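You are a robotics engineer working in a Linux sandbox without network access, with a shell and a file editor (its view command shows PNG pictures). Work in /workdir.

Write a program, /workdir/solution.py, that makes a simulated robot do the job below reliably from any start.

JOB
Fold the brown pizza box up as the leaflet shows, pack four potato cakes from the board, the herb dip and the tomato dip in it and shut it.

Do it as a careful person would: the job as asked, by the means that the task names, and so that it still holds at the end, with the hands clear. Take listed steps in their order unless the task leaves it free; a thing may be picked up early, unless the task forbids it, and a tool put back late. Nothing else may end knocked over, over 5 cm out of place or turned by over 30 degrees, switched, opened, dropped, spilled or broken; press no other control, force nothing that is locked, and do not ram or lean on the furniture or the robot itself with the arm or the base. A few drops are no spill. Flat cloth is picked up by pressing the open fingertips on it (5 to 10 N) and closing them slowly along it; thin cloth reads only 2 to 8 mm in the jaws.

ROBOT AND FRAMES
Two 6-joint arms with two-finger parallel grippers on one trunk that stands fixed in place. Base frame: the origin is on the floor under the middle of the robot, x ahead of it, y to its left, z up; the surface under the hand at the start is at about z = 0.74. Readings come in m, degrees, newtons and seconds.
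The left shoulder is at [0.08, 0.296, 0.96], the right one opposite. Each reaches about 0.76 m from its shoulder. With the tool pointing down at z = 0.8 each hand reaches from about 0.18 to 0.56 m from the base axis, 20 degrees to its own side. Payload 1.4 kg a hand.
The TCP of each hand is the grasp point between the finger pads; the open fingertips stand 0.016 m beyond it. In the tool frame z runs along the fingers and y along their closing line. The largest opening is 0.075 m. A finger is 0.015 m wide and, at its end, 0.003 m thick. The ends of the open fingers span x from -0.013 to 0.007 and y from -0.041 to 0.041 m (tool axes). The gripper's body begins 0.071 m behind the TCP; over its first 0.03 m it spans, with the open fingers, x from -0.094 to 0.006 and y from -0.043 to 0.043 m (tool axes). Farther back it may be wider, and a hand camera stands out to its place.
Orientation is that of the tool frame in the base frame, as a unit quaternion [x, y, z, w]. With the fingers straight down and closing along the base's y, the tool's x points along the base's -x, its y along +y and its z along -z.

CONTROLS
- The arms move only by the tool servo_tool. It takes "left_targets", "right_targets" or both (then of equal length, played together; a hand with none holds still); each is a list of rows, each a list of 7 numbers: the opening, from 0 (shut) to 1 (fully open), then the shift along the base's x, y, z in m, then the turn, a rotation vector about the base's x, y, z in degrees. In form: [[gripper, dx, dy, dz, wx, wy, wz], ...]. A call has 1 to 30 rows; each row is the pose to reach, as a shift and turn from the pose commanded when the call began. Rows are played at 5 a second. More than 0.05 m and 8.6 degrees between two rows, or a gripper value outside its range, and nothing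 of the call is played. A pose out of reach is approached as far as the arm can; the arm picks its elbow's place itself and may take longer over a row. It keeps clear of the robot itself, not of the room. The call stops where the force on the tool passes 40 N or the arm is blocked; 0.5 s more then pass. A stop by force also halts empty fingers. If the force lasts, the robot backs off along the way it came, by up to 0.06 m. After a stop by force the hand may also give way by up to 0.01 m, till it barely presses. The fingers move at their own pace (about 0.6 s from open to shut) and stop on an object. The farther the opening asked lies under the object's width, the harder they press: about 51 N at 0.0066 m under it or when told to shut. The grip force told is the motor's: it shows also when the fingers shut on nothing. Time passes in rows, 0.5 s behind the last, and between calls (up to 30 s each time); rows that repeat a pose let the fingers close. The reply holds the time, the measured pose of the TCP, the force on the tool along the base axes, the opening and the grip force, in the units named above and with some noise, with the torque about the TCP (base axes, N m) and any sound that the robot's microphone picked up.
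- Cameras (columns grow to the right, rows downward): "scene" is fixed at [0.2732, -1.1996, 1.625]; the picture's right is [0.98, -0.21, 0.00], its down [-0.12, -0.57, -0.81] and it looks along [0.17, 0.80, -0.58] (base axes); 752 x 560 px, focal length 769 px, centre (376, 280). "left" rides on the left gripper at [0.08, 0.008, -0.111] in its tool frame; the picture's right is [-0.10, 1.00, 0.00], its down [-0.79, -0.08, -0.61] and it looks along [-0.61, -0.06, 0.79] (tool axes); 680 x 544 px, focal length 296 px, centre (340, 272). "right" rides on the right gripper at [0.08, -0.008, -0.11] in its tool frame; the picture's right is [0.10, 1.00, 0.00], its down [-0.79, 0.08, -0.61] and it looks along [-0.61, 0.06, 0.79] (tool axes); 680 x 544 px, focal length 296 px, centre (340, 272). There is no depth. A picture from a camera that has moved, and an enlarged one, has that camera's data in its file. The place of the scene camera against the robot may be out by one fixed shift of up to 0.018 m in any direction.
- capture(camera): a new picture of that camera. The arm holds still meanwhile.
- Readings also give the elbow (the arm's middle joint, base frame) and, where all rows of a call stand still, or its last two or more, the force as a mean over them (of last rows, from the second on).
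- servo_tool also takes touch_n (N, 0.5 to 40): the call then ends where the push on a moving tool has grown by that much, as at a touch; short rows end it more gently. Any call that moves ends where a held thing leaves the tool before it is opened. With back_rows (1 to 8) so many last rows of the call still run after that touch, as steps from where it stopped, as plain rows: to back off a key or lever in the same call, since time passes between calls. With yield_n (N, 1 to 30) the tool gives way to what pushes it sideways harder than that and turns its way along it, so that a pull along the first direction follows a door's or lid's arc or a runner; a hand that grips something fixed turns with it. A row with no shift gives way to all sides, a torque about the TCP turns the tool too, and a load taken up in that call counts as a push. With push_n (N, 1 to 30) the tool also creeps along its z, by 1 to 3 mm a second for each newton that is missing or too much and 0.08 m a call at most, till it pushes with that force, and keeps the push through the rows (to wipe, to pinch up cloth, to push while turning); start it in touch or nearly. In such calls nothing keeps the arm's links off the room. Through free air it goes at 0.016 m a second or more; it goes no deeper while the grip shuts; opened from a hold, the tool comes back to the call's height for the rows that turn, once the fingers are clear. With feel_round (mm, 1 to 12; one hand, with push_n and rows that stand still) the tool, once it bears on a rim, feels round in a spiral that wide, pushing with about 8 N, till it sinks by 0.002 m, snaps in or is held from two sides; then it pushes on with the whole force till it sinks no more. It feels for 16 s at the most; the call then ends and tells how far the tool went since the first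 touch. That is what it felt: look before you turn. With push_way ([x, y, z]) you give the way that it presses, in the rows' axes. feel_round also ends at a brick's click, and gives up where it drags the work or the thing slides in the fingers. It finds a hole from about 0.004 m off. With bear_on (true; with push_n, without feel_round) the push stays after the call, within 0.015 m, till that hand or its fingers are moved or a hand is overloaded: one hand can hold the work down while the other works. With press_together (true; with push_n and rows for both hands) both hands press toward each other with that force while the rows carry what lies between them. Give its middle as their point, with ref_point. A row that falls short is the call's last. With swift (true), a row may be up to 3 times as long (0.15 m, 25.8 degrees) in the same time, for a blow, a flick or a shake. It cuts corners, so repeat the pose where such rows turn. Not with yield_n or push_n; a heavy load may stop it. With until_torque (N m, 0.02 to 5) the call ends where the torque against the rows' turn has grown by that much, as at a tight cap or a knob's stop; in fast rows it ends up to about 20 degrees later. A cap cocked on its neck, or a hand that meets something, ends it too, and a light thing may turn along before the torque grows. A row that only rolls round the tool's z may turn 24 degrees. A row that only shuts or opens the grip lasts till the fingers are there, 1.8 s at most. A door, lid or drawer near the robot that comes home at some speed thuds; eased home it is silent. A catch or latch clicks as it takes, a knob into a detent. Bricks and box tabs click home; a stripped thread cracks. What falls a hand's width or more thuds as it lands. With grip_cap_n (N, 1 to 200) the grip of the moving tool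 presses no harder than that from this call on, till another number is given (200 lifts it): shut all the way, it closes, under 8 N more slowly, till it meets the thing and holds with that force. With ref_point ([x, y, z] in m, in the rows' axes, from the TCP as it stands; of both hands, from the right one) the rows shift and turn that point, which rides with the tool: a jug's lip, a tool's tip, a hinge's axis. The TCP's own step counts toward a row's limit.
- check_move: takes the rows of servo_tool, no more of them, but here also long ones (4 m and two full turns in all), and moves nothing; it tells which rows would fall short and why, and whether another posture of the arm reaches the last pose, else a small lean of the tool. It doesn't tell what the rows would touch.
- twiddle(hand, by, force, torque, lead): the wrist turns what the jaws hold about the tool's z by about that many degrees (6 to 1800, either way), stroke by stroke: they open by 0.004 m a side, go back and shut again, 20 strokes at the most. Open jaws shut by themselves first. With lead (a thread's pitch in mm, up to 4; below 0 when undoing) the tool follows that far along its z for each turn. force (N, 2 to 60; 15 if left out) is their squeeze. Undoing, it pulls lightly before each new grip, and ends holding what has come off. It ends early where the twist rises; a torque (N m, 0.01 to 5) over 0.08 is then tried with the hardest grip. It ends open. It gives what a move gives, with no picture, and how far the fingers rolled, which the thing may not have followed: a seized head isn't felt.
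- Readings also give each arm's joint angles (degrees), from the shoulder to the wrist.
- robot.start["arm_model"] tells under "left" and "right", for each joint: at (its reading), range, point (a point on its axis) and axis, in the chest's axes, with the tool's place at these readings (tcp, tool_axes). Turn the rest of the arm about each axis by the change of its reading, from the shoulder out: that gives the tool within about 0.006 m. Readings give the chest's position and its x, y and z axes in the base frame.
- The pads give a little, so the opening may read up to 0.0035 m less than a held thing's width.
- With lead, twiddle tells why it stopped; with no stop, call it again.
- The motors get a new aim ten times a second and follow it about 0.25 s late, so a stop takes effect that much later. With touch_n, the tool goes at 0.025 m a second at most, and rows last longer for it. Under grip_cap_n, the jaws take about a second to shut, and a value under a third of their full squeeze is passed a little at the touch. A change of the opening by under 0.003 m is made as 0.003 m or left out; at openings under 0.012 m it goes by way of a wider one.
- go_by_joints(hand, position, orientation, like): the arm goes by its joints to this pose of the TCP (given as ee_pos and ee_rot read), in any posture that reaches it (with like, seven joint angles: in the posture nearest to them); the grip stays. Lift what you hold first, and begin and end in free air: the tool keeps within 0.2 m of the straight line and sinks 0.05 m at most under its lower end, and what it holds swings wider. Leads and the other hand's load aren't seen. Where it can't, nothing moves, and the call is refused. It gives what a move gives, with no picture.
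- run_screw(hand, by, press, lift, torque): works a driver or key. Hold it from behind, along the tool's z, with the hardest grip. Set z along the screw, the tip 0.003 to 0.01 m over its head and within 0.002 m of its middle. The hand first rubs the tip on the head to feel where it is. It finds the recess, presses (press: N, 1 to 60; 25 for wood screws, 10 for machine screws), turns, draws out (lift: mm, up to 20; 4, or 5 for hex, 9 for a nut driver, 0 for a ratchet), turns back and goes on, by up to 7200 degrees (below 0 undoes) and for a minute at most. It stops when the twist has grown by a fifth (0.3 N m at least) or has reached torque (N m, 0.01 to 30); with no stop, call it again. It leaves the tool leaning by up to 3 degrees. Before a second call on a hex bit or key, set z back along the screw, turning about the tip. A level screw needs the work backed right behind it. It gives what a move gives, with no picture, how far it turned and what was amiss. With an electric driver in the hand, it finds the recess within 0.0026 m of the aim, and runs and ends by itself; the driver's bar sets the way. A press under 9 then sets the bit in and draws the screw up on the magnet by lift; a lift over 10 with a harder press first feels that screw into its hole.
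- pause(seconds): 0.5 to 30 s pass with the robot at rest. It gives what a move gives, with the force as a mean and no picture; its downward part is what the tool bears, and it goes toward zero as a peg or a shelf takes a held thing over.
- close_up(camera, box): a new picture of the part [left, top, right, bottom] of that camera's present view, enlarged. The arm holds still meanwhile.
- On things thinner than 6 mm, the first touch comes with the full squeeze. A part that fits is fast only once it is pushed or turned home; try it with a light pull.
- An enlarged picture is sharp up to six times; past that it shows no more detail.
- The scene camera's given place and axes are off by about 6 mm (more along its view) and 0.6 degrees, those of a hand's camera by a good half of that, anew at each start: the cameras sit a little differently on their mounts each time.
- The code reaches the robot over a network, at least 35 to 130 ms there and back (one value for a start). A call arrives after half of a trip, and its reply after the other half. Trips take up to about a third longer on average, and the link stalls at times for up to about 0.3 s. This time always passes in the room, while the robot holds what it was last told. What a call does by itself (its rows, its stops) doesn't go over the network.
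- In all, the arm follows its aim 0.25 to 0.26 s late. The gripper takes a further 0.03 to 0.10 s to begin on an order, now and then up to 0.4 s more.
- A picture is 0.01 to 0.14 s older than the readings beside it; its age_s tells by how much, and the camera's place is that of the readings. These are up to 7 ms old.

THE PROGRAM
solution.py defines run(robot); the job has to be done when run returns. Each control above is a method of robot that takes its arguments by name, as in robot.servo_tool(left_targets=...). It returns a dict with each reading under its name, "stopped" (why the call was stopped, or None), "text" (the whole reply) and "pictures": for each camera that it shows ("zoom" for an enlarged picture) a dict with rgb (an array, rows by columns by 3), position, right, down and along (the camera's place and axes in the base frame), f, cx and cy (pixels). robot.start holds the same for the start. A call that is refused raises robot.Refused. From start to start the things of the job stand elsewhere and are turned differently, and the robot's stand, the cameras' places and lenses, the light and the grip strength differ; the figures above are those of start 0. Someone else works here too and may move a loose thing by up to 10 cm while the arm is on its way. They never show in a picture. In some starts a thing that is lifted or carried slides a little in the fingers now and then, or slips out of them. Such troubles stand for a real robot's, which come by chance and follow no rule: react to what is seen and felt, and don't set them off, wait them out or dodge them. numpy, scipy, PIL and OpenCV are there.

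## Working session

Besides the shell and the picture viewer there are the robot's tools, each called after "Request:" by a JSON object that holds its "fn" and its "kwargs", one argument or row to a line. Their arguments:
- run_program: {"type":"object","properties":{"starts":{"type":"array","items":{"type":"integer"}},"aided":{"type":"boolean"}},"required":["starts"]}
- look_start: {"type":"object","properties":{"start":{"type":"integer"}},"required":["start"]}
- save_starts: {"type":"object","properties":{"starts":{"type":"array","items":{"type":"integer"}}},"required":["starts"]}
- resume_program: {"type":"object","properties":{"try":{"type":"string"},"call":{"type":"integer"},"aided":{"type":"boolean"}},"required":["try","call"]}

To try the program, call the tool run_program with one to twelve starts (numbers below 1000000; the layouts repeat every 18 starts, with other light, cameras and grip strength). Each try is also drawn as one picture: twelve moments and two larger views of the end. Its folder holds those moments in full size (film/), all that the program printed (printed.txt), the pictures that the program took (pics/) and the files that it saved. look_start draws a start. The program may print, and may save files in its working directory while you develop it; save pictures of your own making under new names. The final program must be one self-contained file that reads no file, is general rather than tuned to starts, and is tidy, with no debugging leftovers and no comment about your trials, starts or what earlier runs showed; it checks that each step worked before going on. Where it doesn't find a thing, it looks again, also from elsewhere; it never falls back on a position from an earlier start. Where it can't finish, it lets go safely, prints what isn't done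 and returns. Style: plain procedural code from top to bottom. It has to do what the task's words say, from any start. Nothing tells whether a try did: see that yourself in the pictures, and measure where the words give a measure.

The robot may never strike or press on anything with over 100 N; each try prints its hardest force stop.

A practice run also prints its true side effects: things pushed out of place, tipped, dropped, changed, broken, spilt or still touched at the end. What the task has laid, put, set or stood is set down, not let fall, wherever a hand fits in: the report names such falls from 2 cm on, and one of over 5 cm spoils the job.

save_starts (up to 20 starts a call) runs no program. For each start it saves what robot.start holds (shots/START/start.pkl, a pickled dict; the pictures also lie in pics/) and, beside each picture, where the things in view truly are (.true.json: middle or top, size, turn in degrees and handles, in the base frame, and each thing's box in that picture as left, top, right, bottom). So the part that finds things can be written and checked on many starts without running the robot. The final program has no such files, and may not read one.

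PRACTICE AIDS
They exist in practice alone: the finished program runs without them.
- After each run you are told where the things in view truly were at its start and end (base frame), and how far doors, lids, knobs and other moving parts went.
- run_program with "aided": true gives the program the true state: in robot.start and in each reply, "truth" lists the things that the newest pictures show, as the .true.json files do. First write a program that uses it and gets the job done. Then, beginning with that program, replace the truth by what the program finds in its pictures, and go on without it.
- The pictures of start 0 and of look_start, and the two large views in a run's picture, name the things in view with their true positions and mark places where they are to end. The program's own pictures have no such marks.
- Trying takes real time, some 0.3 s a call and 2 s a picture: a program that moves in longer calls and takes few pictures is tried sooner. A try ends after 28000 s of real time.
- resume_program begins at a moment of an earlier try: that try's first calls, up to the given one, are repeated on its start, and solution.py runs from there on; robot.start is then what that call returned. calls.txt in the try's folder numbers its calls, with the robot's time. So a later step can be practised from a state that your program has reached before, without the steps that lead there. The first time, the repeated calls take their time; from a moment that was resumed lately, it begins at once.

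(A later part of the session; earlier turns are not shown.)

Request:
{"fn": "run_program", "kwargs": {
  "starts": [20,21,22,23,25,28,30,32,33,34],
  "aided": true
}}

```text
start 20: the program ran to its end; ended at 1844 s after 1286 calls; force stops 0; side effects: none; picture: runs/119_start20/film.png
truly, at the start (base frame, m): brown pizza box middle [0.472, -0.199, 0.741], turned 180.0 degrees; potato cake middle [0.529, 0.287, 0.758], turned 1.0 degrees; brown pizza box inside top [0.472, -0.2, 0.743], turned 180.0 degrees; potato cake middle [0.529, 0.2, 0.758], turned 141.0 degrees; potato cake middle [0.443, 0.284, 0.758], turned 71.0 degrees; potato cake middle [0.443, 0.196, 0.758], turned -149.0 degrees; herb dip middle [0.531, 0.109, 0.761], turned -179.0 degrees; tomato dip middle [0.445, 0.108, 0.761], turned -179.0 degrees; brown pizza box right front ear middle [0.351, -0.07, 0.741], turned to -0.0 degrees (shut 90.0, open 0.0); brown pizza box right side middle [0.35, -0.198, 0.741], turned to 0.0 degrees (shut 90.0, open 0.0); brown pizza box front wall middle [0.473, -0.071, 0.741], turned to -0.0 degrees (shut 90.0, open 0.0); brown pizza box wall top middle [0.474, -0.042, 0.741], turned to -0.0 degrees (shut 90.0, open 0.0); brown pizza box inner wall middle [0.474, -0.014, 0.741], turned to 0.0 degrees (shut 90.0, open 0.0); brown pizza box right back ear middle [0.35, -0.324, 0.741], turned to 0.0 degrees (shut 90.0, open 0.0); brown pizza box left front ear middle [0.595, -0.072, 0.741], turned to -0.0 degrees (shut 90.0, open 0.0); brown pizza box back wall middle [0.472, -0.326, 0.741], turned to -0.0 degrees (shut 90.0, open 0.0)
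truly, at the end (base frame, m): board middle [0.487, 0.197, 0.744], turned -179.0 degrees; brown pizza box wall top middle [0.394, 0.051, 0.793], turned to 80.0 degrees (shut 90.0, open 0.0); brown pizza box front wall middle [0.394, 0.054, 0.767], turned to 89.6 degrees (shut 90.0, open 0.0); brown pizza box inner wall middle [0.394, 0.047, 0.769], turned to 99.3 degrees (shut 90.0, open 0.0)
truly, parts that move: brown pizza box right front ear turns from 90 (shut) to 0 (open) degrees: -0 at the start, -0.8 to 162.4 on the way, 89.6 at the end; brown pizza box right side turns from 90 (shut) to 0 (open) degrees: 0 at the start, 0 to 91.2 on the way, 90.4 at the end; brown pizza box front wall turns from 90 (shut) to 0 (open) degrees: -0 at the start, -1.7 to 91 on the way, 89.6 at the end; brown pizza box wall top turns from 90 (shut) to 0 (open) degrees: -0 at the start, -0 to 82.7 on the way, 80 at the end; brown pizza box inner wall turns from 90 (shut) to 0 (open) degrees: 0 at the start, -1.3 to 121.7 on the way, 99.3 at the end; brown pizza box right back ear turns from 90 (shut) to 0 (open) degrees: 0 at the start, -0.8 to 90.1 on the way, 89.5 at the end; brown pizza box left front ear turns from 90 (shut) to 0 (open) degrees: -0 at the start, -23.1 to 160.9 on the way, 89.6 at the end; brown pizza box back wall turns from 90 (shut) to 0 (open) degrees: -0 at the start, -0.7 to 90.5 on the way, 87.6 at the end
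food 79; up 453; in 565; wall 704; wings 1056; lid 1108; packing 1246; box 1281;

start 21: the program ran to its end; ended at 1234 s after 943 calls; force stops 2, the hardest at 40 N; side effects: none; picture: runs/119_start21/film.png
truly, at the start (base frame, m): brown pizza box middle [0.457, -0.194, 0.741], turned 170.0 degrees; potato cake middle [0.482, 0.121, 0.758], turned -156.0 degrees; brown pizza box inside top [0.457, -0.195, 0.743], turned 170.0 degrees; potato cake middle [0.421, 0.182, 0.758], turned 134.0 degrees; potato cake middle [0.485, 0.241, 0.758], turned -86.0 degrees; potato cake middle [0.546, 0.181, 0.758], turned -16.0 degrees; herb dip middle [0.55, 0.305, 0.761], turned -46.0 degrees; tomato dip middle [0.609, 0.243, 0.761], turned -46.0 degrees; brown pizza box right front ear middle [0.359, -0.047, 0.741], turned to -0.0 degrees (shut 90.0, open 0.0); brown pizza box right side middle [0.337, -0.173, 0.741], turned to 0.0 degrees (shut 90.0, open 0.0); brown pizza box front wall middle [0.479, -0.068, 0.741], turned to -0.0 degrees (shut 90.0, open 0.0); brown pizza box wall top middle [0.484, -0.04, 0.741], turned to -0.0 degrees (shut 90.0, open 0.0); brown pizza box inner wall middle [0.489, -0.012, 0.741], turned to 0.0 degrees (shut 90.0, open 0.0); brown pizza box right back ear middle [0.315, -0.298, 0.741], turned to 0.0 degrees (shut 90.0, open 0.0); brown pizza box back wall middle [0.436, -0.319, 0.741], turned to -0.0 degrees (shut 90.0, open 0.0); brown pizza box left front ear middle [0.599, -0.089, 0.741], turned to -0.0 degrees (shut 90.0, open 0.0)
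truly, at the end (base frame, m): brown pizza box middle [0.382, -0.199, 0.741], turned 180.0 degrees; potato cake middle [0.482, 0.121, 0.758], turned -156.0 degrees; brown pizza box inside top [0.382, -0.201, 0.743], turned 180.0 degrees; potato cake middle [0.421, 0.182, 0.758], turned 134.0 degrees; potato cake middle [0.485, 0.241, 0.758], turned -86.0 degrees; potato cake middle [0.546, 0.181, 0.758], turned -16.0 degrees; tomato dip middle [0.609, 0.243, 0.761], turned -46.0 degrees; brown pizza box right lid wing middle [0.269, -0.452, 0.742], turned to 0.1 degrees (shut 90.0, open 0.0); brown pizza box lid flap middle [0.381, -0.566, 0.742], turned to 0.0 degrees (shut 90.0, open 0.0); brown pizza box lid middle [0.381, -0.448, 0.741], turned to 0.0 degrees (shut 90.0, open 0.0); brown pizza box right back ear middle [0.31, -0.299, 0.77], turned to 87.2 degrees (shut 90.0, open 0.0); board middle [0.516, 0.213, 0.744], turned -46.0 degrees; brown pizza box back wall middle [0.382, -0.326, 0.741], turned to 0.0 degrees (shut 90.0, open 0.0); brown pizza box left lid wing middle [0.494, -0.452, 0.742], turned to 0.2 degrees (shut 90.0, open 0.0); brown pizza box left back ear middle [0.451, -0.3, 0.768], turned to 84.8 degrees (shut 90.0, open 0.0); brown pizza box right side middle [0.282, -0.199, 0.767], turned to 83.5 degrees (shut 90.0, open 0.0)
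truly, parts that move: brown pizza box right front ear turns from 90 (shut) to 0 (open) degrees: -0 at the start, -1 to 164 on the way, 87.7 at the end; brown pizza box right side turns from 90 (shut) to 0 (open) degrees: 0 at the start, 0 to 128 on the way, 83.5 at the end; brown pizza box front wall turns from 90 (shut) to 0 (open) degrees: -0 at the start, -1 to 90.6 on the way, 52.3 at the end; brown pizza box wall top turns from 90 (shut) to 0 (open) degrees: -0 at the start, -0 to 71.8 on the way, 39.8 at the end; brown pizza box inner wall turns from 90 (shut) to 0 (open) degrees: 0 at the start, 0 to 126.1 on the way, 72.7 at the end; brown pizza box right back ear turns from 90 (shut) to 0 (open) degrees: 0 at the start, -1 to 162.9 on the way, 87.2 at the end; brown pizza box back wall turns from 90 (shut) to 0 (open) degrees: -0 at the start, -0.5 to 0.2 on the way, 0 at the end; brown pizza box left front ear turns from 90 (shut) to 0 (open) degrees: -0 at the start, -27.8 to 158.7 on the way, 86.4 at the end
food 79; up 454; in 554; FAILED the front wall does not click home

start 22: the program ran to its end; ended at 1289 s after 951 calls; force stops 0; side effects: none; picture: runs/119_start22/film.png
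truly, at the start (base frame, m): brown pizza box middle [0.509, -0.236, 0.741], turned 158.0 degrees; potato cake middle [0.569, 0.151, 0.758], turned -22.0 degrees; brown pizza box inside top [0.509, -0.237, 0.743], turned 158.0 degrees; potato cake middle [0.482, 0.069, 0.758], turned 48.0 degrees; potato cake middle [0.568, 0.065, 0.758], turned -92.0 degrees; potato cake middle [0.481, 0.155, 0.758], turned 118.0 degrees; herb dip middle [0.391, 0.071, 0.761], turned 88.0 degrees; tomato dip middle [0.393, 0.157, 0.761], turned 88.0 degrees; brown pizza box right side middle [0.396, -0.189, 0.741], turned to 0.0 degrees (shut 90.0, open 0.0); board middle [0.48, 0.111, 0.744], turned 88.0 degrees; brown pizza box right front ear middle [0.445, -0.071, 0.741], turned to -0.0 degrees (shut 90.0, open 0.0); brown pizza box right back ear middle [0.348, -0.306, 0.741], turned to 0.0 degrees (shut 90.0, open 0.0); brown pizza box front wall middle [0.558, -0.118, 0.741], turned to -0.0 degrees (shut 90.0, open 0.0); brown pizza box wall top middle [0.569, -0.091, 0.741], turned to -0.0 degrees (shut 90.0, open 0.0); brown pizza box back wall middle [0.461, -0.353, 0.741], turned to -0.0 degrees (shut 90.0, open 0.0); brown pizza box inner wall middle [0.58, -0.065, 0.741], turned to 0.0 degrees (shut 90.0, open 0.0)
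truly, at the end (base frame, m): brown pizza box middle [0.394, -0.19, 0.741], turned 180.0 degrees; potato cake middle [0.569, 0.151, 0.758], turned -22.0 degrees; potato cake middle [0.482, 0.069, 0.758], turned 48.0 degrees; potato cake middle [0.568, 0.065, 0.758], turned -92.0 degrees; potato cake middle [0.481, 0.155, 0.758], turned 118.0 degrees; herb dip middle [0.391, 0.071, 0.761], turned 88.0 degrees; tomato dip middle [0.393, 0.157, 0.761], turned 88.0 degrees; brown pizza box right lid wing middle [0.281, -0.443, 0.741], turned to -0.0 degrees (shut 90.0, open 0.0); brown pizza box lid flap middle [0.392, -0.557, 0.742], turned to 0.0 degrees (shut 90.0, open 0.0); brown pizza box lid middle [0.393, -0.44, 0.741], turned to 0.0 degrees (shut 90.0, open 0.0); brown pizza box right back ear middle [0.322, -0.29, 0.77], turned to 87.3 degrees (shut 90.0, open 0.0); brown pizza box back wall middle [0.393, -0.318, 0.741], turned to -0.0 degrees (shut 90.0, open 0.0); brown pizza box left lid wing middle [0.505, -0.444, 0.742], turned to 0.2 degrees (shut 90.0, open 0.0); board middle [0.48, 0.111, 0.744], turned 88.0 degrees; brown pizza box left back ear middle [0.463, -0.291, 0.768], turned to 86.0 degrees (shut 90.0, open 0.0)
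truly, parts that move: brown pizza box right side turns from 90 (shut) to 0 (open) degrees: 0 at the start, 0 to 124.6 on the way, 83.3 at the end; brown pizza box right front ear turns from 90 (shut) to 0 (open) degrees: -0 at the start, -0.9 to 164 on the way, 87.8 at the end; brown pizza box right back ear turns from 90 (shut) to 0 (open) degrees: 0 at the start, -0.9 to 88.3 on the way, 87.3 at the end; brown pizza box front wall turns from 90 (shut) to 0 (open) degrees: -0 at the start, -1 to 90.6 on the way, 52.2 at the end; brown pizza box wall top turns from 90 (shut) to 0 (open) degrees: -0 at the start, -0 to 71.1 on the way, 40 at the end; brown pizza box back wall turns from 90 (shut) to 0 (open) degrees: -0 at the start, -0.3 to 0.2 on the way, -0 at the end; brown pizza box inner wall turns from 90 (shut) to 0 (open) degrees: 0 at the start, 0 to 122.3 on the way, 71.5 at the end; brown pizza box right lid wing turns from 90 (shut) to 0 (open) degrees: 0 at the start, 0 to 0 on the way, -0 at the end
food 79; up 457; in 557; FAILED the front wall does not click home

start 23: the program ran to its end; ended at 1261 s after 900 calls; force stops 0; side effects: none; picture: runs/119_start23/film.png
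truly, at the start (base frame, m): brown pizza box middle [0.463, -0.121, 0.741], turned 173.0 degrees; potato cake middle [0.554, 0.168, 0.758], turned -106.0 degrees; brown pizza box inside top [0.463, -0.123, 0.743], turned 173.0 degrees; potato cake middle [0.468, 0.16, 0.758], turned -176.0 degrees; potato cake middle [0.463, 0.247, 0.758], turned -36.0 degrees; potato cake middle [0.549, 0.256, 0.758], turned 34.0 degrees; herb dip middle [0.455, 0.338, 0.761], turned 4.0 degrees; tomato dip middle [0.541, 0.344, 0.761], turned 4.0 degrees; brown pizza box right side middle [0.342, -0.107, 0.741], turned to 0.0 degrees (shut 90.0, open 0.0); brown pizza box right front ear middle [0.357, 0.019, 0.741], turned to -0.0 degrees (shut 90.0, open 0.0); brown pizza box right back ear middle [0.327, -0.233, 0.741], turned to 0.0 degrees (shut 90.0, open 0.0); brown pizza box front wall middle [0.478, 0.005, 0.741], turned to -0.0 degrees (shut 90.0, open 0.0); brown pizza box wall top middle [0.481, 0.034, 0.741], turned to -0.0 degrees (shut 90.0, open 0.0); brown pizza box inner wall middle [0.485, 0.062, 0.741], turned to 0.0 degrees (shut 90.0, open 0.0); brown pizza box back wall middle [0.448, -0.248, 0.741], turned to -0.0 degrees (shut 90.0, open 0.0); brown pizza box right lid wing middle [0.322, -0.359, 0.741], turned to 0.0 degrees (shut 90.0, open 0.0)
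truly, at the end (base frame, m): brown pizza box middle [0.383, -0.185, 0.741], turned 180.0 degrees; potato cake middle [0.554, 0.168, 0.758], turned -106.0 degrees; brown pizza box inside top [0.383, -0.187, 0.743], turned 180.0 degrees; potato cake middle [0.468, 0.16, 0.758], turned -176.0 degrees; potato cake middle [0.463, 0.247, 0.758], turned -36.0 degrees; potato cake middle [0.549, 0.256, 0.758], turned 34.0 degrees; herb dip middle [0.455, 0.338, 0.761], turned 4.0 degrees; tomato dip middle [0.541, 0.344, 0.761], turned 4.0 degrees; brown pizza box right lid wing middle [0.27, -0.438, 0.742], turned to 0.1 degrees (shut 90.0, open 0.0); brown pizza box lid flap middle [0.382, -0.552, 0.742], turned to 0.1 degrees (shut 90.0, open 0.0); brown pizza box lid middle [0.382, -0.435, 0.741], turned to -0.0 degrees (shut 90.0, open 0.0); board middle [0.505, 0.253, 0.744], turned 4.0 degrees; brown pizza box right back ear middle [0.312, -0.285, 0.77], turned to 87.6 degrees (shut 90.0, open 0.0); brown pizza box back wall middle [0.383, -0.313, 0.741], turned to 0.0 degrees (shut 90.0, open 0.0); brown pizza box left lid wing middle [0.494, -0.438, 0.742], turned to 0.2 degrees (shut 90.0, open 0.0); brown pizza box left back ear middle [0.452, -0.286, 0.768], turned to 84.5 degrees (shut 90.0, open 0.0)
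truly, parts that move: brown pizza box right side turns from 90 (shut) to 0 (open) degrees: 0 at the start, 0 to 128.6 on the way, 83.4 at the end; brown pizza box right front ear turns from 90 (shut) to 0 (open) degrees: -0 at the start, -1.3 to 164.2 on the way, 88 at the end; brown pizza box right back ear turns from 90 (shut) to 0 (open) degrees: 0 at the start, -1.3 to 162.9 on the way, 87.6 at the end; brown pizza box front wall turns from 90 (shut) to 0 (open) degrees: -0 at the start, -1 to 90.6 on the way, 52.3 at the end; brown pizza box wall top turns from 90 (shut) to 0 (open) degrees: -0 at the start, -0 to 70.6 on the way, 39.4 at the end; brown pizza box inner wall turns from 90 (shut) to 0 (open) degrees: 0 at the start, 0 to 122.7 on the way, 71.9 at the end; brown pizza box back wall turns from 90 (shut) to 0 (open) degrees: -0 at the start, -0.6 to 0.5 on the way, 0 at the end; brown pizza box right lid wing turns from 90 (shut) to 0 (open) degrees: 0 at the start, 0 to 0.1 on the way, 0.1 at the end
food 79; up 413; in 529; FAILED the front wall does not click home

start 25: the program ran to its end; ended at 1276 s after 956 calls; force stops 0; side effects: none; picture: runs/119_start25/film.png
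truly, at the start (base frame, m): brown pizza box middle [0.503, -0.127, 0.741], turned 165.0 degrees; potato cake middle [0.532, 0.292, 0.758], turned 98.0 degrees; brown pizza box inside top [0.502, -0.128, 0.743], turned 165.0 degrees; potato cake middle [0.503, 0.211, 0.758], turned 28.0 degrees; potato cake middle [0.584, 0.178, 0.758], turned -112.0 degrees; potato cake middle [0.614, 0.259, 0.758], turned -42.0 degrees; herb dip middle [0.418, 0.244, 0.761], turned 68.0 degrees; tomato dip middle [0.45, 0.324, 0.761], turned 68.0 degrees; brown pizza box right side middle [0.385, -0.096, 0.741], turned to 0.0 degrees (shut 90.0, open 0.0); brown pizza box right front ear middle [0.417, 0.028, 0.741], turned to -0.0 degrees (shut 90.0, open 0.0); brown pizza box right back ear middle [0.352, -0.218, 0.741], turned to 0.0 degrees (shut 90.0, open 0.0); brown pizza box front wall middle [0.535, -0.004, 0.741], turned to -0.0 degrees (shut 90.0, open 0.0); brown pizza box back wall middle [0.47, -0.25, 0.741], turned to -0.0 degrees (shut 90.0, open 0.0); brown pizza box wall top middle [0.543, 0.024, 0.741], turned to -0.0 degrees (shut 90.0, open 0.0); brown pizza box right lid wing middle [0.33, -0.342, 0.741], turned to 0.0 degrees (shut 90.0, open 0.0); brown pizza box inner wall middle [0.55, 0.052, 0.741], turned to 0.0 degrees (shut 90.0, open 0.0)
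truly, at the end (base frame, m): brown pizza box middle [0.39, -0.19, 0.741], turned -180.0 degrees; potato cake middle [0.532, 0.292, 0.758], turned 98.0 degrees; potato cake middle [0.503, 0.211, 0.758], turned 28.0 degrees; potato cake middle [0.584, 0.178, 0.758], turned -112.0 degrees; potato cake middle [0.614, 0.259, 0.758], turned -42.0 degrees; herb dip middle [0.418, 0.244, 0.761], turned 68.0 degrees; tomato dip middle [0.45, 0.324, 0.761], turned 68.0 degrees; brown pizza box right lid wing middle [0.279, -0.444, 0.741], turned to -0.0 degrees (shut 90.0, open 0.0); brown pizza box lid flap middle [0.392, -0.557, 0.742], turned to 0.0 degrees (shut 90.0, open 0.0); brown pizza box lid middle [0.391, -0.44, 0.742], turned to -0.0 degrees (shut 90.0, open 0.0); board middle [0.516, 0.251, 0.744], turned 68.0 degrees; brown pizza box right back ear middle [0.32, -0.29, 0.77], turned to 87.4 degrees (shut 90.0, open 0.0); brown pizza box back wall middle [0.391, -0.318, 0.742], turned to 0.0 degrees (shut 90.0, open 0.0); brown pizza box left lid wing middle [0.503, -0.443, 0.742], turned to 0.3 degrees (shut 90.0, open 0.0); brown pizza box left back ear middle [0.459, -0.29, 0.768], turned to 87.0 degrees (shut 90.0, open 0.0); brown pizza box right side middle [0.291, -0.191, 0.767], turned to 84.4 degrees (shut 90.0, open 0.0)
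truly, parts that move: brown pizza box right side turns from 90 (shut) to 0 (open) degrees: 0 at the start, 0 to 128.2 on the way, 84.4 at the end; brown pizza box right front ear turns from 90 (shut) to 0 (open) degrees: -0 at the start, -1.1 to 163.6 on the way, 86.8 at the end; brown pizza box right back ear turns from 90 (shut) to 0 (open) degrees: 0 at the start, -0.2 to 88.2 on the way, 87.4 at the end; brown pizza box front wall turns from 90 (shut) to 0 (open) degrees: -0 at the start, -1 to 90.7 on the way, 52.4 at the end; brown pizza box back wall turns from 90 (shut) to 0 (open) degrees: -0 at the start, -0.3 to 0.2 on the way, 0 at the end; brown pizza box wall top turns from 90 (shut) to 0 (open) degrees: -0 at the start, -0 to 96.9 on the way, 49.7 at the end; brown pizza box right lid wing turns from 90 (shut) to 0 (open) degrees: 0 at the start, 0 to 0 on the way, -0 at the end; brown pizza box inner wall turns from 90 (shut) to 0 (open) degrees: 0 at the start, -0.9 to 111 on the way, 64.3 at the end
food 79; up 467; in 567; FAILED the front wall does not click home

start 28: the program ran to its end; ended at 1274 s after 938 calls; force stops 1, the hardest at 40 N; side effects: none; picture: runs/119_start28/film.png
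truly, at the start (base frame, m): brown pizza box middle [0.489, -0.244, 0.741], turned 161.0 degrees; potato cake middle [0.381, 0.143, 0.758], turned 165.0 degrees; brown pizza box inside top [0.488, -0.245, 0.743], turned 161.0 degrees; potato cake middle [0.444, 0.085, 0.758], turned 95.0 degrees; potato cake middle [0.506, 0.146, 0.758], turned -45.0 degrees; potato cake middle [0.443, 0.205, 0.758], turned 25.0 degrees; herb dip middle [0.381, 0.019, 0.761], turned 135.0 degrees; tomato dip middle [0.319, 0.08, 0.761], turned 135.0 degrees; brown pizza box right side middle [0.373, -0.205, 0.741], turned to 0.0 degrees (shut 90.0, open 0.0); brown pizza box right front ear middle [0.414, -0.084, 0.741], turned to -0.0 degrees (shut 90.0, open 0.0); brown pizza box right back ear middle [0.333, -0.325, 0.741], turned to 0.0 degrees (shut 90.0, open 0.0); brown pizza box front wall middle [0.529, -0.123, 0.741], turned to -0.0 degrees (shut 90.0, open 0.0); brown pizza box wall top middle [0.539, -0.096, 0.741], turned to -0.0 degrees (shut 90.0, open 0.0); brown pizza box inner wall middle [0.548, -0.069, 0.741], turned to 0.0 degrees (shut 90.0, open 0.0); board middle [0.412, 0.112, 0.744], turned 135.0 degrees; brown pizza box back wall middle [0.448, -0.364, 0.741], turned to -0.0 degrees (shut 90.0, open 0.0)
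truly, at the end (base frame, m): brown pizza box middle [0.388, -0.2, 0.741], turned -179.0 degrees; potato cake middle [0.381, 0.143, 0.758], turned 165.0 degrees; brown pizza box inside top [0.388, -0.202, 0.743], turned -179.0 degrees; potato cake middle [0.444, 0.085, 0.758], turned 95.0 degrees; potato cake middle [0.506, 0.146, 0.758], turned -45.0 degrees; potato cake middle [0.443, 0.205, 0.758], turned 25.0 degrees; herb dip middle [0.381, 0.019, 0.761], turned 135.0 degrees; tomato dip middle [0.319, 0.08, 0.761], turned 135.0 degrees; brown pizza box right lid wing middle [0.281, -0.455, 0.742], turned to 0.2 degrees (shut 90.0, open 0.0); brown pizza box lid flap middle [0.396, -0.566, 0.742], turned to 0.0 degrees (shut 90.0, open 0.0); brown pizza box lid middle [0.393, -0.449, 0.741], turned to 0.0 degrees (shut 90.0, open 0.0); brown pizza box right back ear middle [0.318, -0.301, 0.771], turned to 86.5 degrees (shut 90.0, open 0.0); brown pizza box back wall middle [0.391, -0.327, 0.741], turned to -0.0 degrees (shut 90.0, open 0.0); board middle [0.412, 0.112, 0.744], turned 135.0 degrees; brown pizza box left lid wing middle [0.506, -0.45, 0.742], turned to 0.2 degrees (shut 90.0, open 0.0); brown pizza box left back ear middle [0.46, -0.299, 0.768], turned to 84.9 degrees (shut 90.0, open 0.0)
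truly, parts that move: brown pizza box right side turns from 90 (shut) to 0 (open) degrees: 0 at the start, 0 to 129.1 on the way, 82.2 at the end; brown pizza box right front ear turns from 90 (shut) to 0 (open) degrees: -0 at the start, -0.7 to 162.8 on the way, 87.7 at the end; brown pizza box right back ear turns from 90 (shut) to 0 (open) degrees: 0 at the start, -0.5 to 161.2 on the way, 86.5 at the end; brown pizza box front wall turns from 90 (shut) to 0 (open) degrees: -0 at the start, -1.1 to 91.3 on the way, 52 at the end; brown pizza box wall top turns from 90 (shut) to 0 (open) degrees: -0 at the start, -0 to 71.2 on the way, 39.6 at the end; brown pizza box inner wall turns from 90 (shut) to 0 (open) degrees: 0 at the start, 0 to 120.9 on the way, 70.6 at the end; brown pizza box back wall turns from 90 (shut) to 0 (open) degrees: -0 at the start, -0.7 to 0.5 on the way, -0 at the end; brown pizza box right lid wing turns from 90 (shut) to 0 (open) degrees: 0 at the start, 0 to 0.2 on the way, 0.2 at the end
food 79; up 449; in 565; FAILED the front wall does not click home

start 30: the program ran to its end; ended at 1252 s after 951 calls; force stops 0; side effects: none; picture: runs/119_start30/film.png
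truly, at the start (base frame, m): brown pizza box middle [0.483, -0.223, 0.741], turned 167.0 degrees; potato cake middle [0.544, 0.109, 0.758], turned -79.0 degrees; brown pizza box inside top [0.483, -0.225, 0.743], turned 167.0 degrees; potato cake middle [0.525, 0.193, 0.758], turned -9.0 degrees; potato cake middle [0.438, 0.176, 0.758], turned 131.0 degrees; potato cake middle [0.458, 0.093, 0.758], turned 61.0 degrees; herb dip middle [0.369, 0.074, 0.761], turned 101.0 degrees; tomato dip middle [0.352, 0.158, 0.761], turned 101.0 degrees; brown pizza box right front ear middle [0.393, -0.072, 0.741], turned to -0.0 degrees (shut 90.0, open 0.0); brown pizza box right side middle [0.364, -0.196, 0.741], turned to 0.0 degrees (shut 90.0, open 0.0); brown pizza box front wall middle [0.511, -0.099, 0.741], turned to -0.0 degrees (shut 90.0, open 0.0); brown pizza box wall top middle [0.518, -0.071, 0.741], turned to -0.0 degrees (shut 90.0, open 0.0); brown pizza box inner wall middle [0.524, -0.043, 0.741], turned to 0.0 degrees (shut 90.0, open 0.0); brown pizza box right back ear middle [0.336, -0.32, 0.741], turned to 0.0 degrees (shut 90.0, open 0.0); board middle [0.447, 0.133, 0.744], turned 101.0 degrees; brown pizza box back wall middle [0.455, -0.347, 0.741], turned to -0.0 degrees (shut 90.0, open 0.0)
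truly, at the end (base frame, m): brown pizza box middle [0.404, -0.188, 0.741], turned -180.0 degrees; potato cake middle [0.544, 0.109, 0.758], turned -79.0 degrees; brown pizza box inside top [0.404, -0.189, 0.743], turned -180.0 degrees; potato cake middle [0.525, 0.193, 0.758], turned -9.0 degrees; potato cake middle [0.438, 0.176, 0.758], turned 131.0 degrees; potato cake middle [0.458, 0.093, 0.758], turned 61.0 degrees; herb dip middle [0.369, 0.074, 0.761], turned 101.0 degrees; tomato dip middle [0.352, 0.158, 0.761], turned 101.0 degrees; brown pizza box right lid wing middle [0.293, -0.441, 0.742], turned to 0.1 degrees (shut 90.0, open 0.0); brown pizza box lid flap middle [0.406, -0.554, 0.742], turned to 0.0 degrees (shut 90.0, open 0.0); brown pizza box lid middle [0.405, -0.437, 0.741], turned to -0.0 degrees (shut 90.0, open 0.0); brown pizza box right back ear middle [0.333, -0.287, 0.77], turned to 87.9 degrees (shut 90.0, open 0.0); brown pizza box back wall middle [0.404, -0.315, 0.741], turned to 0.0 degrees (shut 90.0, open 0.0); board middle [0.447, 0.133, 0.744], turned 101.0 degrees; brown pizza box left lid wing middle [0.517, -0.44, 0.742], turned to 0.2 degrees (shut 90.0, open 0.0); brown pizza box left back ear middle [0.473, -0.288, 0.768], turned to 85.1 degrees (shut 90.0, open 0.0)
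truly, parts that move: brown pizza box right front ear turns from 90 (shut) to 0 (open) degrees: -0 at the start, -1.1 to 162.8 on the way, 87.7 at the end; brown pizza box right side turns from 90 (shut) to 0 (open) degrees: 0 at the start, 0 to 130 on the way, 83.4 at the end; brown pizza box front wall turns from 90 (shut) to 0 (open) degrees: -0 at the start, -1.1 to 90.6 on the way, 52.2 at the end; brown pizza box wall top turns from 90 (shut) to 0 (open) degrees: -0 at the start, -0 to 70.3 on the way, 39.8 at the end; brown pizza box inner wall turns from 90 (shut) to 0 (open) degrees: 0 at the start, -1.3 to 121.2 on the way, 70.8 at the end; brown pizza box right back ear turns from 90 (shut) to 0 (open) degrees: 0 at the start, -0.7 to 163.8 on the way, 87.9 at the end; brown pizza box back wall turns from 90 (shut) to 0 (open) degrees: -0 at the start, -0.2 to 0.5 on the way, 0 at the end; brown pizza box right lid wing turns from 90 (shut) to 0 (open) degrees: 0 at the start, 0 to 0.1 on the way, 0.1 at the end
food 79; up 466; in 566; FAILED the front wall does not click home

start 32: the program ran to its end; ended at 1732 s after 1181 calls; force stops 0; side effects: none; picture: runs/119_start32/film.png
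truly, at the start (base frame, m): brown pizza box middle [0.469, -0.302, 0.741], turned 172.0 degrees; potato cake middle [0.533, 0.118, 0.758], turned 144.0 degrees; brown pizza box inside top [0.469, -0.303, 0.743], turned 172.0 degrees; potato cake middle [0.448, 0.109, 0.758], turned -146.0 degrees; potato cake middle [0.528, 0.205, 0.758], turned 4.0 degrees; potato cake middle [0.442, 0.197, 0.758], turned 74.0 degrees; herb dip middle [0.541, 0.028, 0.761], turned -176.0 degrees; tomato dip middle [0.455, 0.021, 0.761], turned -176.0 degrees; brown pizza box right front ear middle [0.365, -0.159, 0.741], turned to -0.0 degrees (shut 90.0, open 0.0); brown pizza box right side middle [0.348, -0.285, 0.741], turned to 0.0 degrees (shut 90.0, open 0.0); brown pizza box wall top middle [0.49, -0.147, 0.741], turned to -0.0 degrees (shut 90.0, open 0.0); brown pizza box front wall middle [0.486, -0.175, 0.741], turned to -0.0 degrees (shut 90.0, open 0.0); brown pizza box inner wall middle [0.494, -0.119, 0.741], turned to 0.0 degrees (shut 90.0, open 0.0); brown pizza box right back ear middle [0.332, -0.411, 0.741], turned to 0.0 degrees (shut 90.0, open 0.0); board middle [0.492, 0.112, 0.744], turned -176.0 degrees; brown pizza box left front ear middle [0.607, -0.191, 0.741], turned to -0.0 degrees (shut 90.0, open 0.0)
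truly, at the end (base frame, m): brown pizza box back wall middle [0.35, -0.236, 0.767], turned to 87.7 degrees (shut 90.0, open 0.0); board middle [0.492, 0.117, 0.744], turned -177.0 degrees; brown pizza box wall top middle [0.337, -0.036, 0.793], turned to 81.2 degrees (shut 90.0, open 0.0); brown pizza box front wall middle [0.337, -0.032, 0.767], turned to 89.5 degrees (shut 90.0, open 0.0); brown pizza box right lid wing middle [0.252, -0.144, 0.769], turned to 90.7 degrees (shut 90.0, open 0.0); brown pizza box right side middle [0.247, -0.14, 0.767], turned to 89.6 degrees (shut 90.0, open 0.0); brown pizza box inner wall middle [0.338, -0.039, 0.768], turned to 97.9 degrees (shut 90.0, open 0.0); brown pizza box lid middle [0.344, -0.141, 0.789], turned to 94.3 degrees (shut 90.0, open 0.0)
truly, parts that move: brown pizza box right front ear turns from 90 (shut) to 0 (open) degrees: -0 at the start, -1.3 to 163.6 on the way, 89.6 at the end; brown pizza box right side turns from 90 (shut) to 0 (open) degrees: 0 at the start, 0 to 129.5 on the way, 89.6 at the end; brown pizza box wall top turns from 90 (shut) to 0 (open) degrees: -0 at the start, -0 to 83.7 on the way, 81.2 at the end; brown pizza box front wall turns from 90 (shut) to 0 (open) degrees: -0 at the start, -1 to 90.6 on the way, 89.5 at the end; brown pizza box inner wall turns from 90 (shut) to 0 (open) degrees: 0 at the start, -0.9 to 121 on the way, 97.9 at the end; brown pizza box right back ear turns from 90 (shut) to 0 (open) degrees: 0 at the start, -1 to 90.1 on the way, 89.5 at the end; brown pizza box left front ear turns from 90 (shut) to 0 (open) degrees: -0 at the start, -27.8 to 158.3 on the way, 89.6 at the end; brown pizza box right lid wing turns from 90 (shut) to 0 (open) degrees: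 0 at the start, 0 to 127.5 on the way, 90.7 at the end
food 79; up 444; in 544; wall 672; wings 948; lid 998; packing 1136; box 1176;

start 33: the program ran to its end; ended at 1332 s after 1006 calls; force stops 3, the hardest at 40 N; side effects: none; picture: runs/119_start33/film.png
truly, at the start (base frame, m): brown pizza box middle [0.441, -0.233, 0.741], turned 154.0 degrees; potato cake middle [0.496, 0.166, 0.758], turned -61.0 degrees; brown pizza box inside top [0.441, -0.234, 0.743], turned 154.0 degrees; potato cake middle [0.453, 0.241, 0.758], turned 9.0 degrees; potato cake middle [0.419, 0.125, 0.758], turned 79.0 degrees; potato cake middle [0.375, 0.199, 0.758], turned 149.0 degrees; herb dip middle [0.34, 0.08, 0.761], turned 119.0 degrees; tomato dip middle [0.298, 0.156, 0.761], turned 119.0 degrees; brown pizza box right front ear middle [0.389, -0.064, 0.741], turned to -0.0 degrees (shut 90.0, open 0.0); brown pizza box right side middle [0.332, -0.178, 0.741], turned to 0.0 degrees (shut 90.0, open 0.0); board middle [0.396, 0.161, 0.744], turned 119.0 degrees; brown pizza box right back ear middle [0.276, -0.292, 0.741], turned to 0.0 degrees (shut 90.0, open 0.0); brown pizza box front wall middle [0.498, -0.119, 0.741], turned to -0.0 degrees (shut 90.0, open 0.0); brown pizza box wall top middle [0.511, -0.093, 0.741], turned to -0.0 degrees (shut 90.0, open 0.0); brown pizza box inner wall middle [0.523, -0.068, 0.741], turned to 0.0 degrees (shut 90.0, open 0.0); brown pizza box back wall middle [0.385, -0.347, 0.741], turned to -0.0 degrees (shut 90.0, open 0.0)
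truly, at the end (base frame, m): brown pizza box middle [0.389, -0.203, 0.741], turned 177.0 degrees; potato cake middle [0.496, 0.166, 0.758], turned -61.0 degrees; brown pizza box inside top [0.389, -0.204, 0.743], turned 177.0 degrees; potato cake middle [0.453, 0.241, 0.758], turned 9.0 degrees; potato cake middle [0.419, 0.125, 0.758], turned 79.0 degrees; potato cake middle [0.375, 0.199, 0.758], turned 149.0 degrees; herb dip middle [0.34, 0.08, 0.761], turned 119.0 degrees; tomato dip middle [0.298, 0.156, 0.761], turned 119.0 degrees; brown pizza box right lid wing middle [0.265, -0.45, 0.742], turned to 0.1 degrees (shut 90.0, open 0.0); brown pizza box lid flap middle [0.372, -0.569, 0.742], turned to 0.1 degrees (shut 90.0, open 0.0); brown pizza box lid middle [0.377, -0.452, 0.741], turned to -0.0 degrees (shut 90.0, open 0.0); board middle [0.396, 0.161, 0.744], turned 119.0 degrees; brown pizza box right back ear middle [0.312, -0.299, 0.771], turned to 86.6 degrees (shut 90.0, open 0.0); brown pizza box back wall middle [0.383, -0.33, 0.741], turned to -0.0 degrees (shut 90.0, open 0.0); brown pizza box left lid wing middle [0.489, -0.46, 0.742], turned to 0.2 degrees (shut 90.0, open 0.0); brown pizza box left back ear middle [0.454, -0.306, 0.768], turned to 85.8 degrees (shut 90.0, open 0.0)
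truly, parts that move: brown pizza box right front ear turns from 90 (shut) to 0 (open) degrees: -0 at the start, -1.3 to 162.9 on the way, 87.3 at the end; brown pizza box right side turns from 90 (shut) to 0 (open) degrees: 0 at the start, 0 to 119.8 on the way, 81.5 at the end; brown pizza box right back ear turns from 90 (shut) to 0 (open) degrees: 0 at the start, -1.3 to 161.9 on the way, 86.6 at the end; brown pizza box front wall turns from 90 (shut) to 0 (open) degrees: -0 at the start, -1 to 90.8 on the way, 52.2 at the end; brown pizza box wall top turns from 90 (shut) to 0 (open) degrees: -0 at the start, -0 to 72.2 on the way, 40.1 at the end; brown pizza box inner wall turns from 90 (shut) to 0 (open) degrees: 0 at the start, 0 to 121.8 on the way, 70.6 at the end; brown pizza box back wall turns from 90 (shut) to 0 (open) degrees: -0 at the start, -0.5 to 0.3 on the way, -0 at the end; brown pizza box lid flap turns from 90 (shut) to 0 (open) degrees: 0 at the start, 0 to 0.1 on the way, 0.1 at the end
food 142; up 539; in 621; FAILED the front wall does not click home

start 34: the program ran to its end; ended at 2225 s after 1490 calls; force stops 0; side effects: none; picture: runs/119_start34/film.png
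truly, at the start (base frame, m): brown pizza box middle [0.386, -0.291, 0.741], turned 171.0 degrees; potato cake middle [0.356, 0.113, 0.758], turned -140.0 degrees; brown pizza box inside top [0.386, -0.293, 0.743], turned 171.0 degrees; potato cake middle [0.271, 0.13, 0.758], turned 80.0 degrees; potato cake middle [0.344, 0.028, 0.758], turned -70.0 degrees; potato cake middle [0.257, 0.045, 0.758], turned 150.0 degrees; herb dip middle [0.446, 0.098, 0.761], turned -100.0 degrees; tomato dip middle [0.43, 0.013, 0.761], turned -100.0 degrees; brown pizza box right side middle [0.265, -0.273, 0.741], turned to 0.0 degrees (shut 90.0, open 0.0); brown pizza box right front ear middle [0.284, -0.147, 0.741], turned to -0.0 degrees (shut 90.0, open 0.0); brown pizza box front wall middle [0.405, -0.165, 0.741], turned to -0.0 degrees (shut 90.0, open 0.0); brown pizza box wall top middle [0.409, -0.137, 0.741], turned to -0.0 degrees (shut 90.0, open 0.0); board middle [0.352, 0.072, 0.744], turned -100.0 degrees; brown pizza box inner wall middle [0.414, -0.109, 0.741], turned to 0.0 degrees (shut 90.0, open 0.0); brown pizza box right back ear middle [0.247, -0.398, 0.741], turned to 0.0 degrees (shut 90.0, open 0.0); brown pizza box back wall middle [0.367, -0.417, 0.741], turned to -0.0 degrees (shut 90.0, open 0.0)
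truly, at the end (base frame, m): brown pizza box middle [0.323, -0.154, 0.741], turned -179.0 degrees; potato cake middle [0.356, 0.113, 0.758], turned -140.0 degrees; brown pizza box inside top [0.323, -0.156, 0.743], turned -179.0 degrees; potato cake middle [0.271, 0.13, 0.758], turned 80.0 degrees; potato cake middle [0.344, 0.027, 0.758], turned -70.0 degrees; potato cake middle [0.257, 0.045, 0.758], turned 150.0 degrees; herb dip middle [0.446, 0.098, 0.761], turned -100.0 degrees; tomato dip middle [0.431, 0.013, 0.761], turned -100.0 degrees; brown pizza box lid flap middle [0.329, -0.459, 0.889], turned to 70.9 degrees (shut 90.0, open 0.0); brown pizza box right lid wing middle [0.236, -0.376, 0.838], turned to 90.7 degrees (shut 90.0, open 0.0); brown pizza box lid middle [0.328, -0.382, 0.819], turned to -0.7 degrees (shut 90.0, open 0.0); brown pizza box left lid wing middle [0.419, -0.372, 0.838], turned to 91.3 degrees (shut 90.0, open 0.0); brown pizza box back wall middle [0.325, -0.277, 0.755], turned to 32.0 degrees (shut 90.0, open 0.0); brown pizza box right back ear middle [0.257, -0.255, 0.767], turned to 88.1 degrees (shut 90.0, open 0.0); board middle [0.352, 0.072, 0.744], turned -100.0 degrees; brown pizza box left back ear middle [0.393, -0.253, 0.768], turned to 85.6 degrees (shut 90.0, open 0.0)
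truly, parts that move: brown pizza box right side turns from 90 (shut) to 0 (open) degrees: 0 at the start, 0 to 128 on the way, 90 at the end; brown pizza box right front ear turns from 90 (shut) to 0 (open) degrees: -0 at the start, -0.5 to 162.6 on the way, 89.6 at the end; brown pizza box front wall turns from 90 (shut) to 0 (open) degrees: -0 at the start, -0.4 to 90.6 on the way, 89.5 at the end; brown pizza box wall top turns from 90 (shut) to 0 (open) degrees: -0 at the start, -0 to 83.8 on the way, 83.3 at the end; brown pizza box inner wall turns from 90 (shut) to 0 (open) degrees: 0 at the start, -1 to 121.6 on the way, 95.8 at the end; brown pizza box right back ear turns from 90 (shut) to 0 (open) degrees: 0 at the start, -0.2 to 161.9 on the way, 88.1 at the end; brown pizza box back wall turns from 90 (shut) to 0 (open) degrees: -0 at the start, -0.5 to 90.5 on the way, 32 at the end; brown pizza box left side turns from 90 (shut) to 0 (open) degrees: 0 at the start, 0 to 145.7 on the way, 88.9 at the end
food 79; up 469; in 581; wall 726; wings 1060; lid 1112; FAILED the food cannot be packed
```

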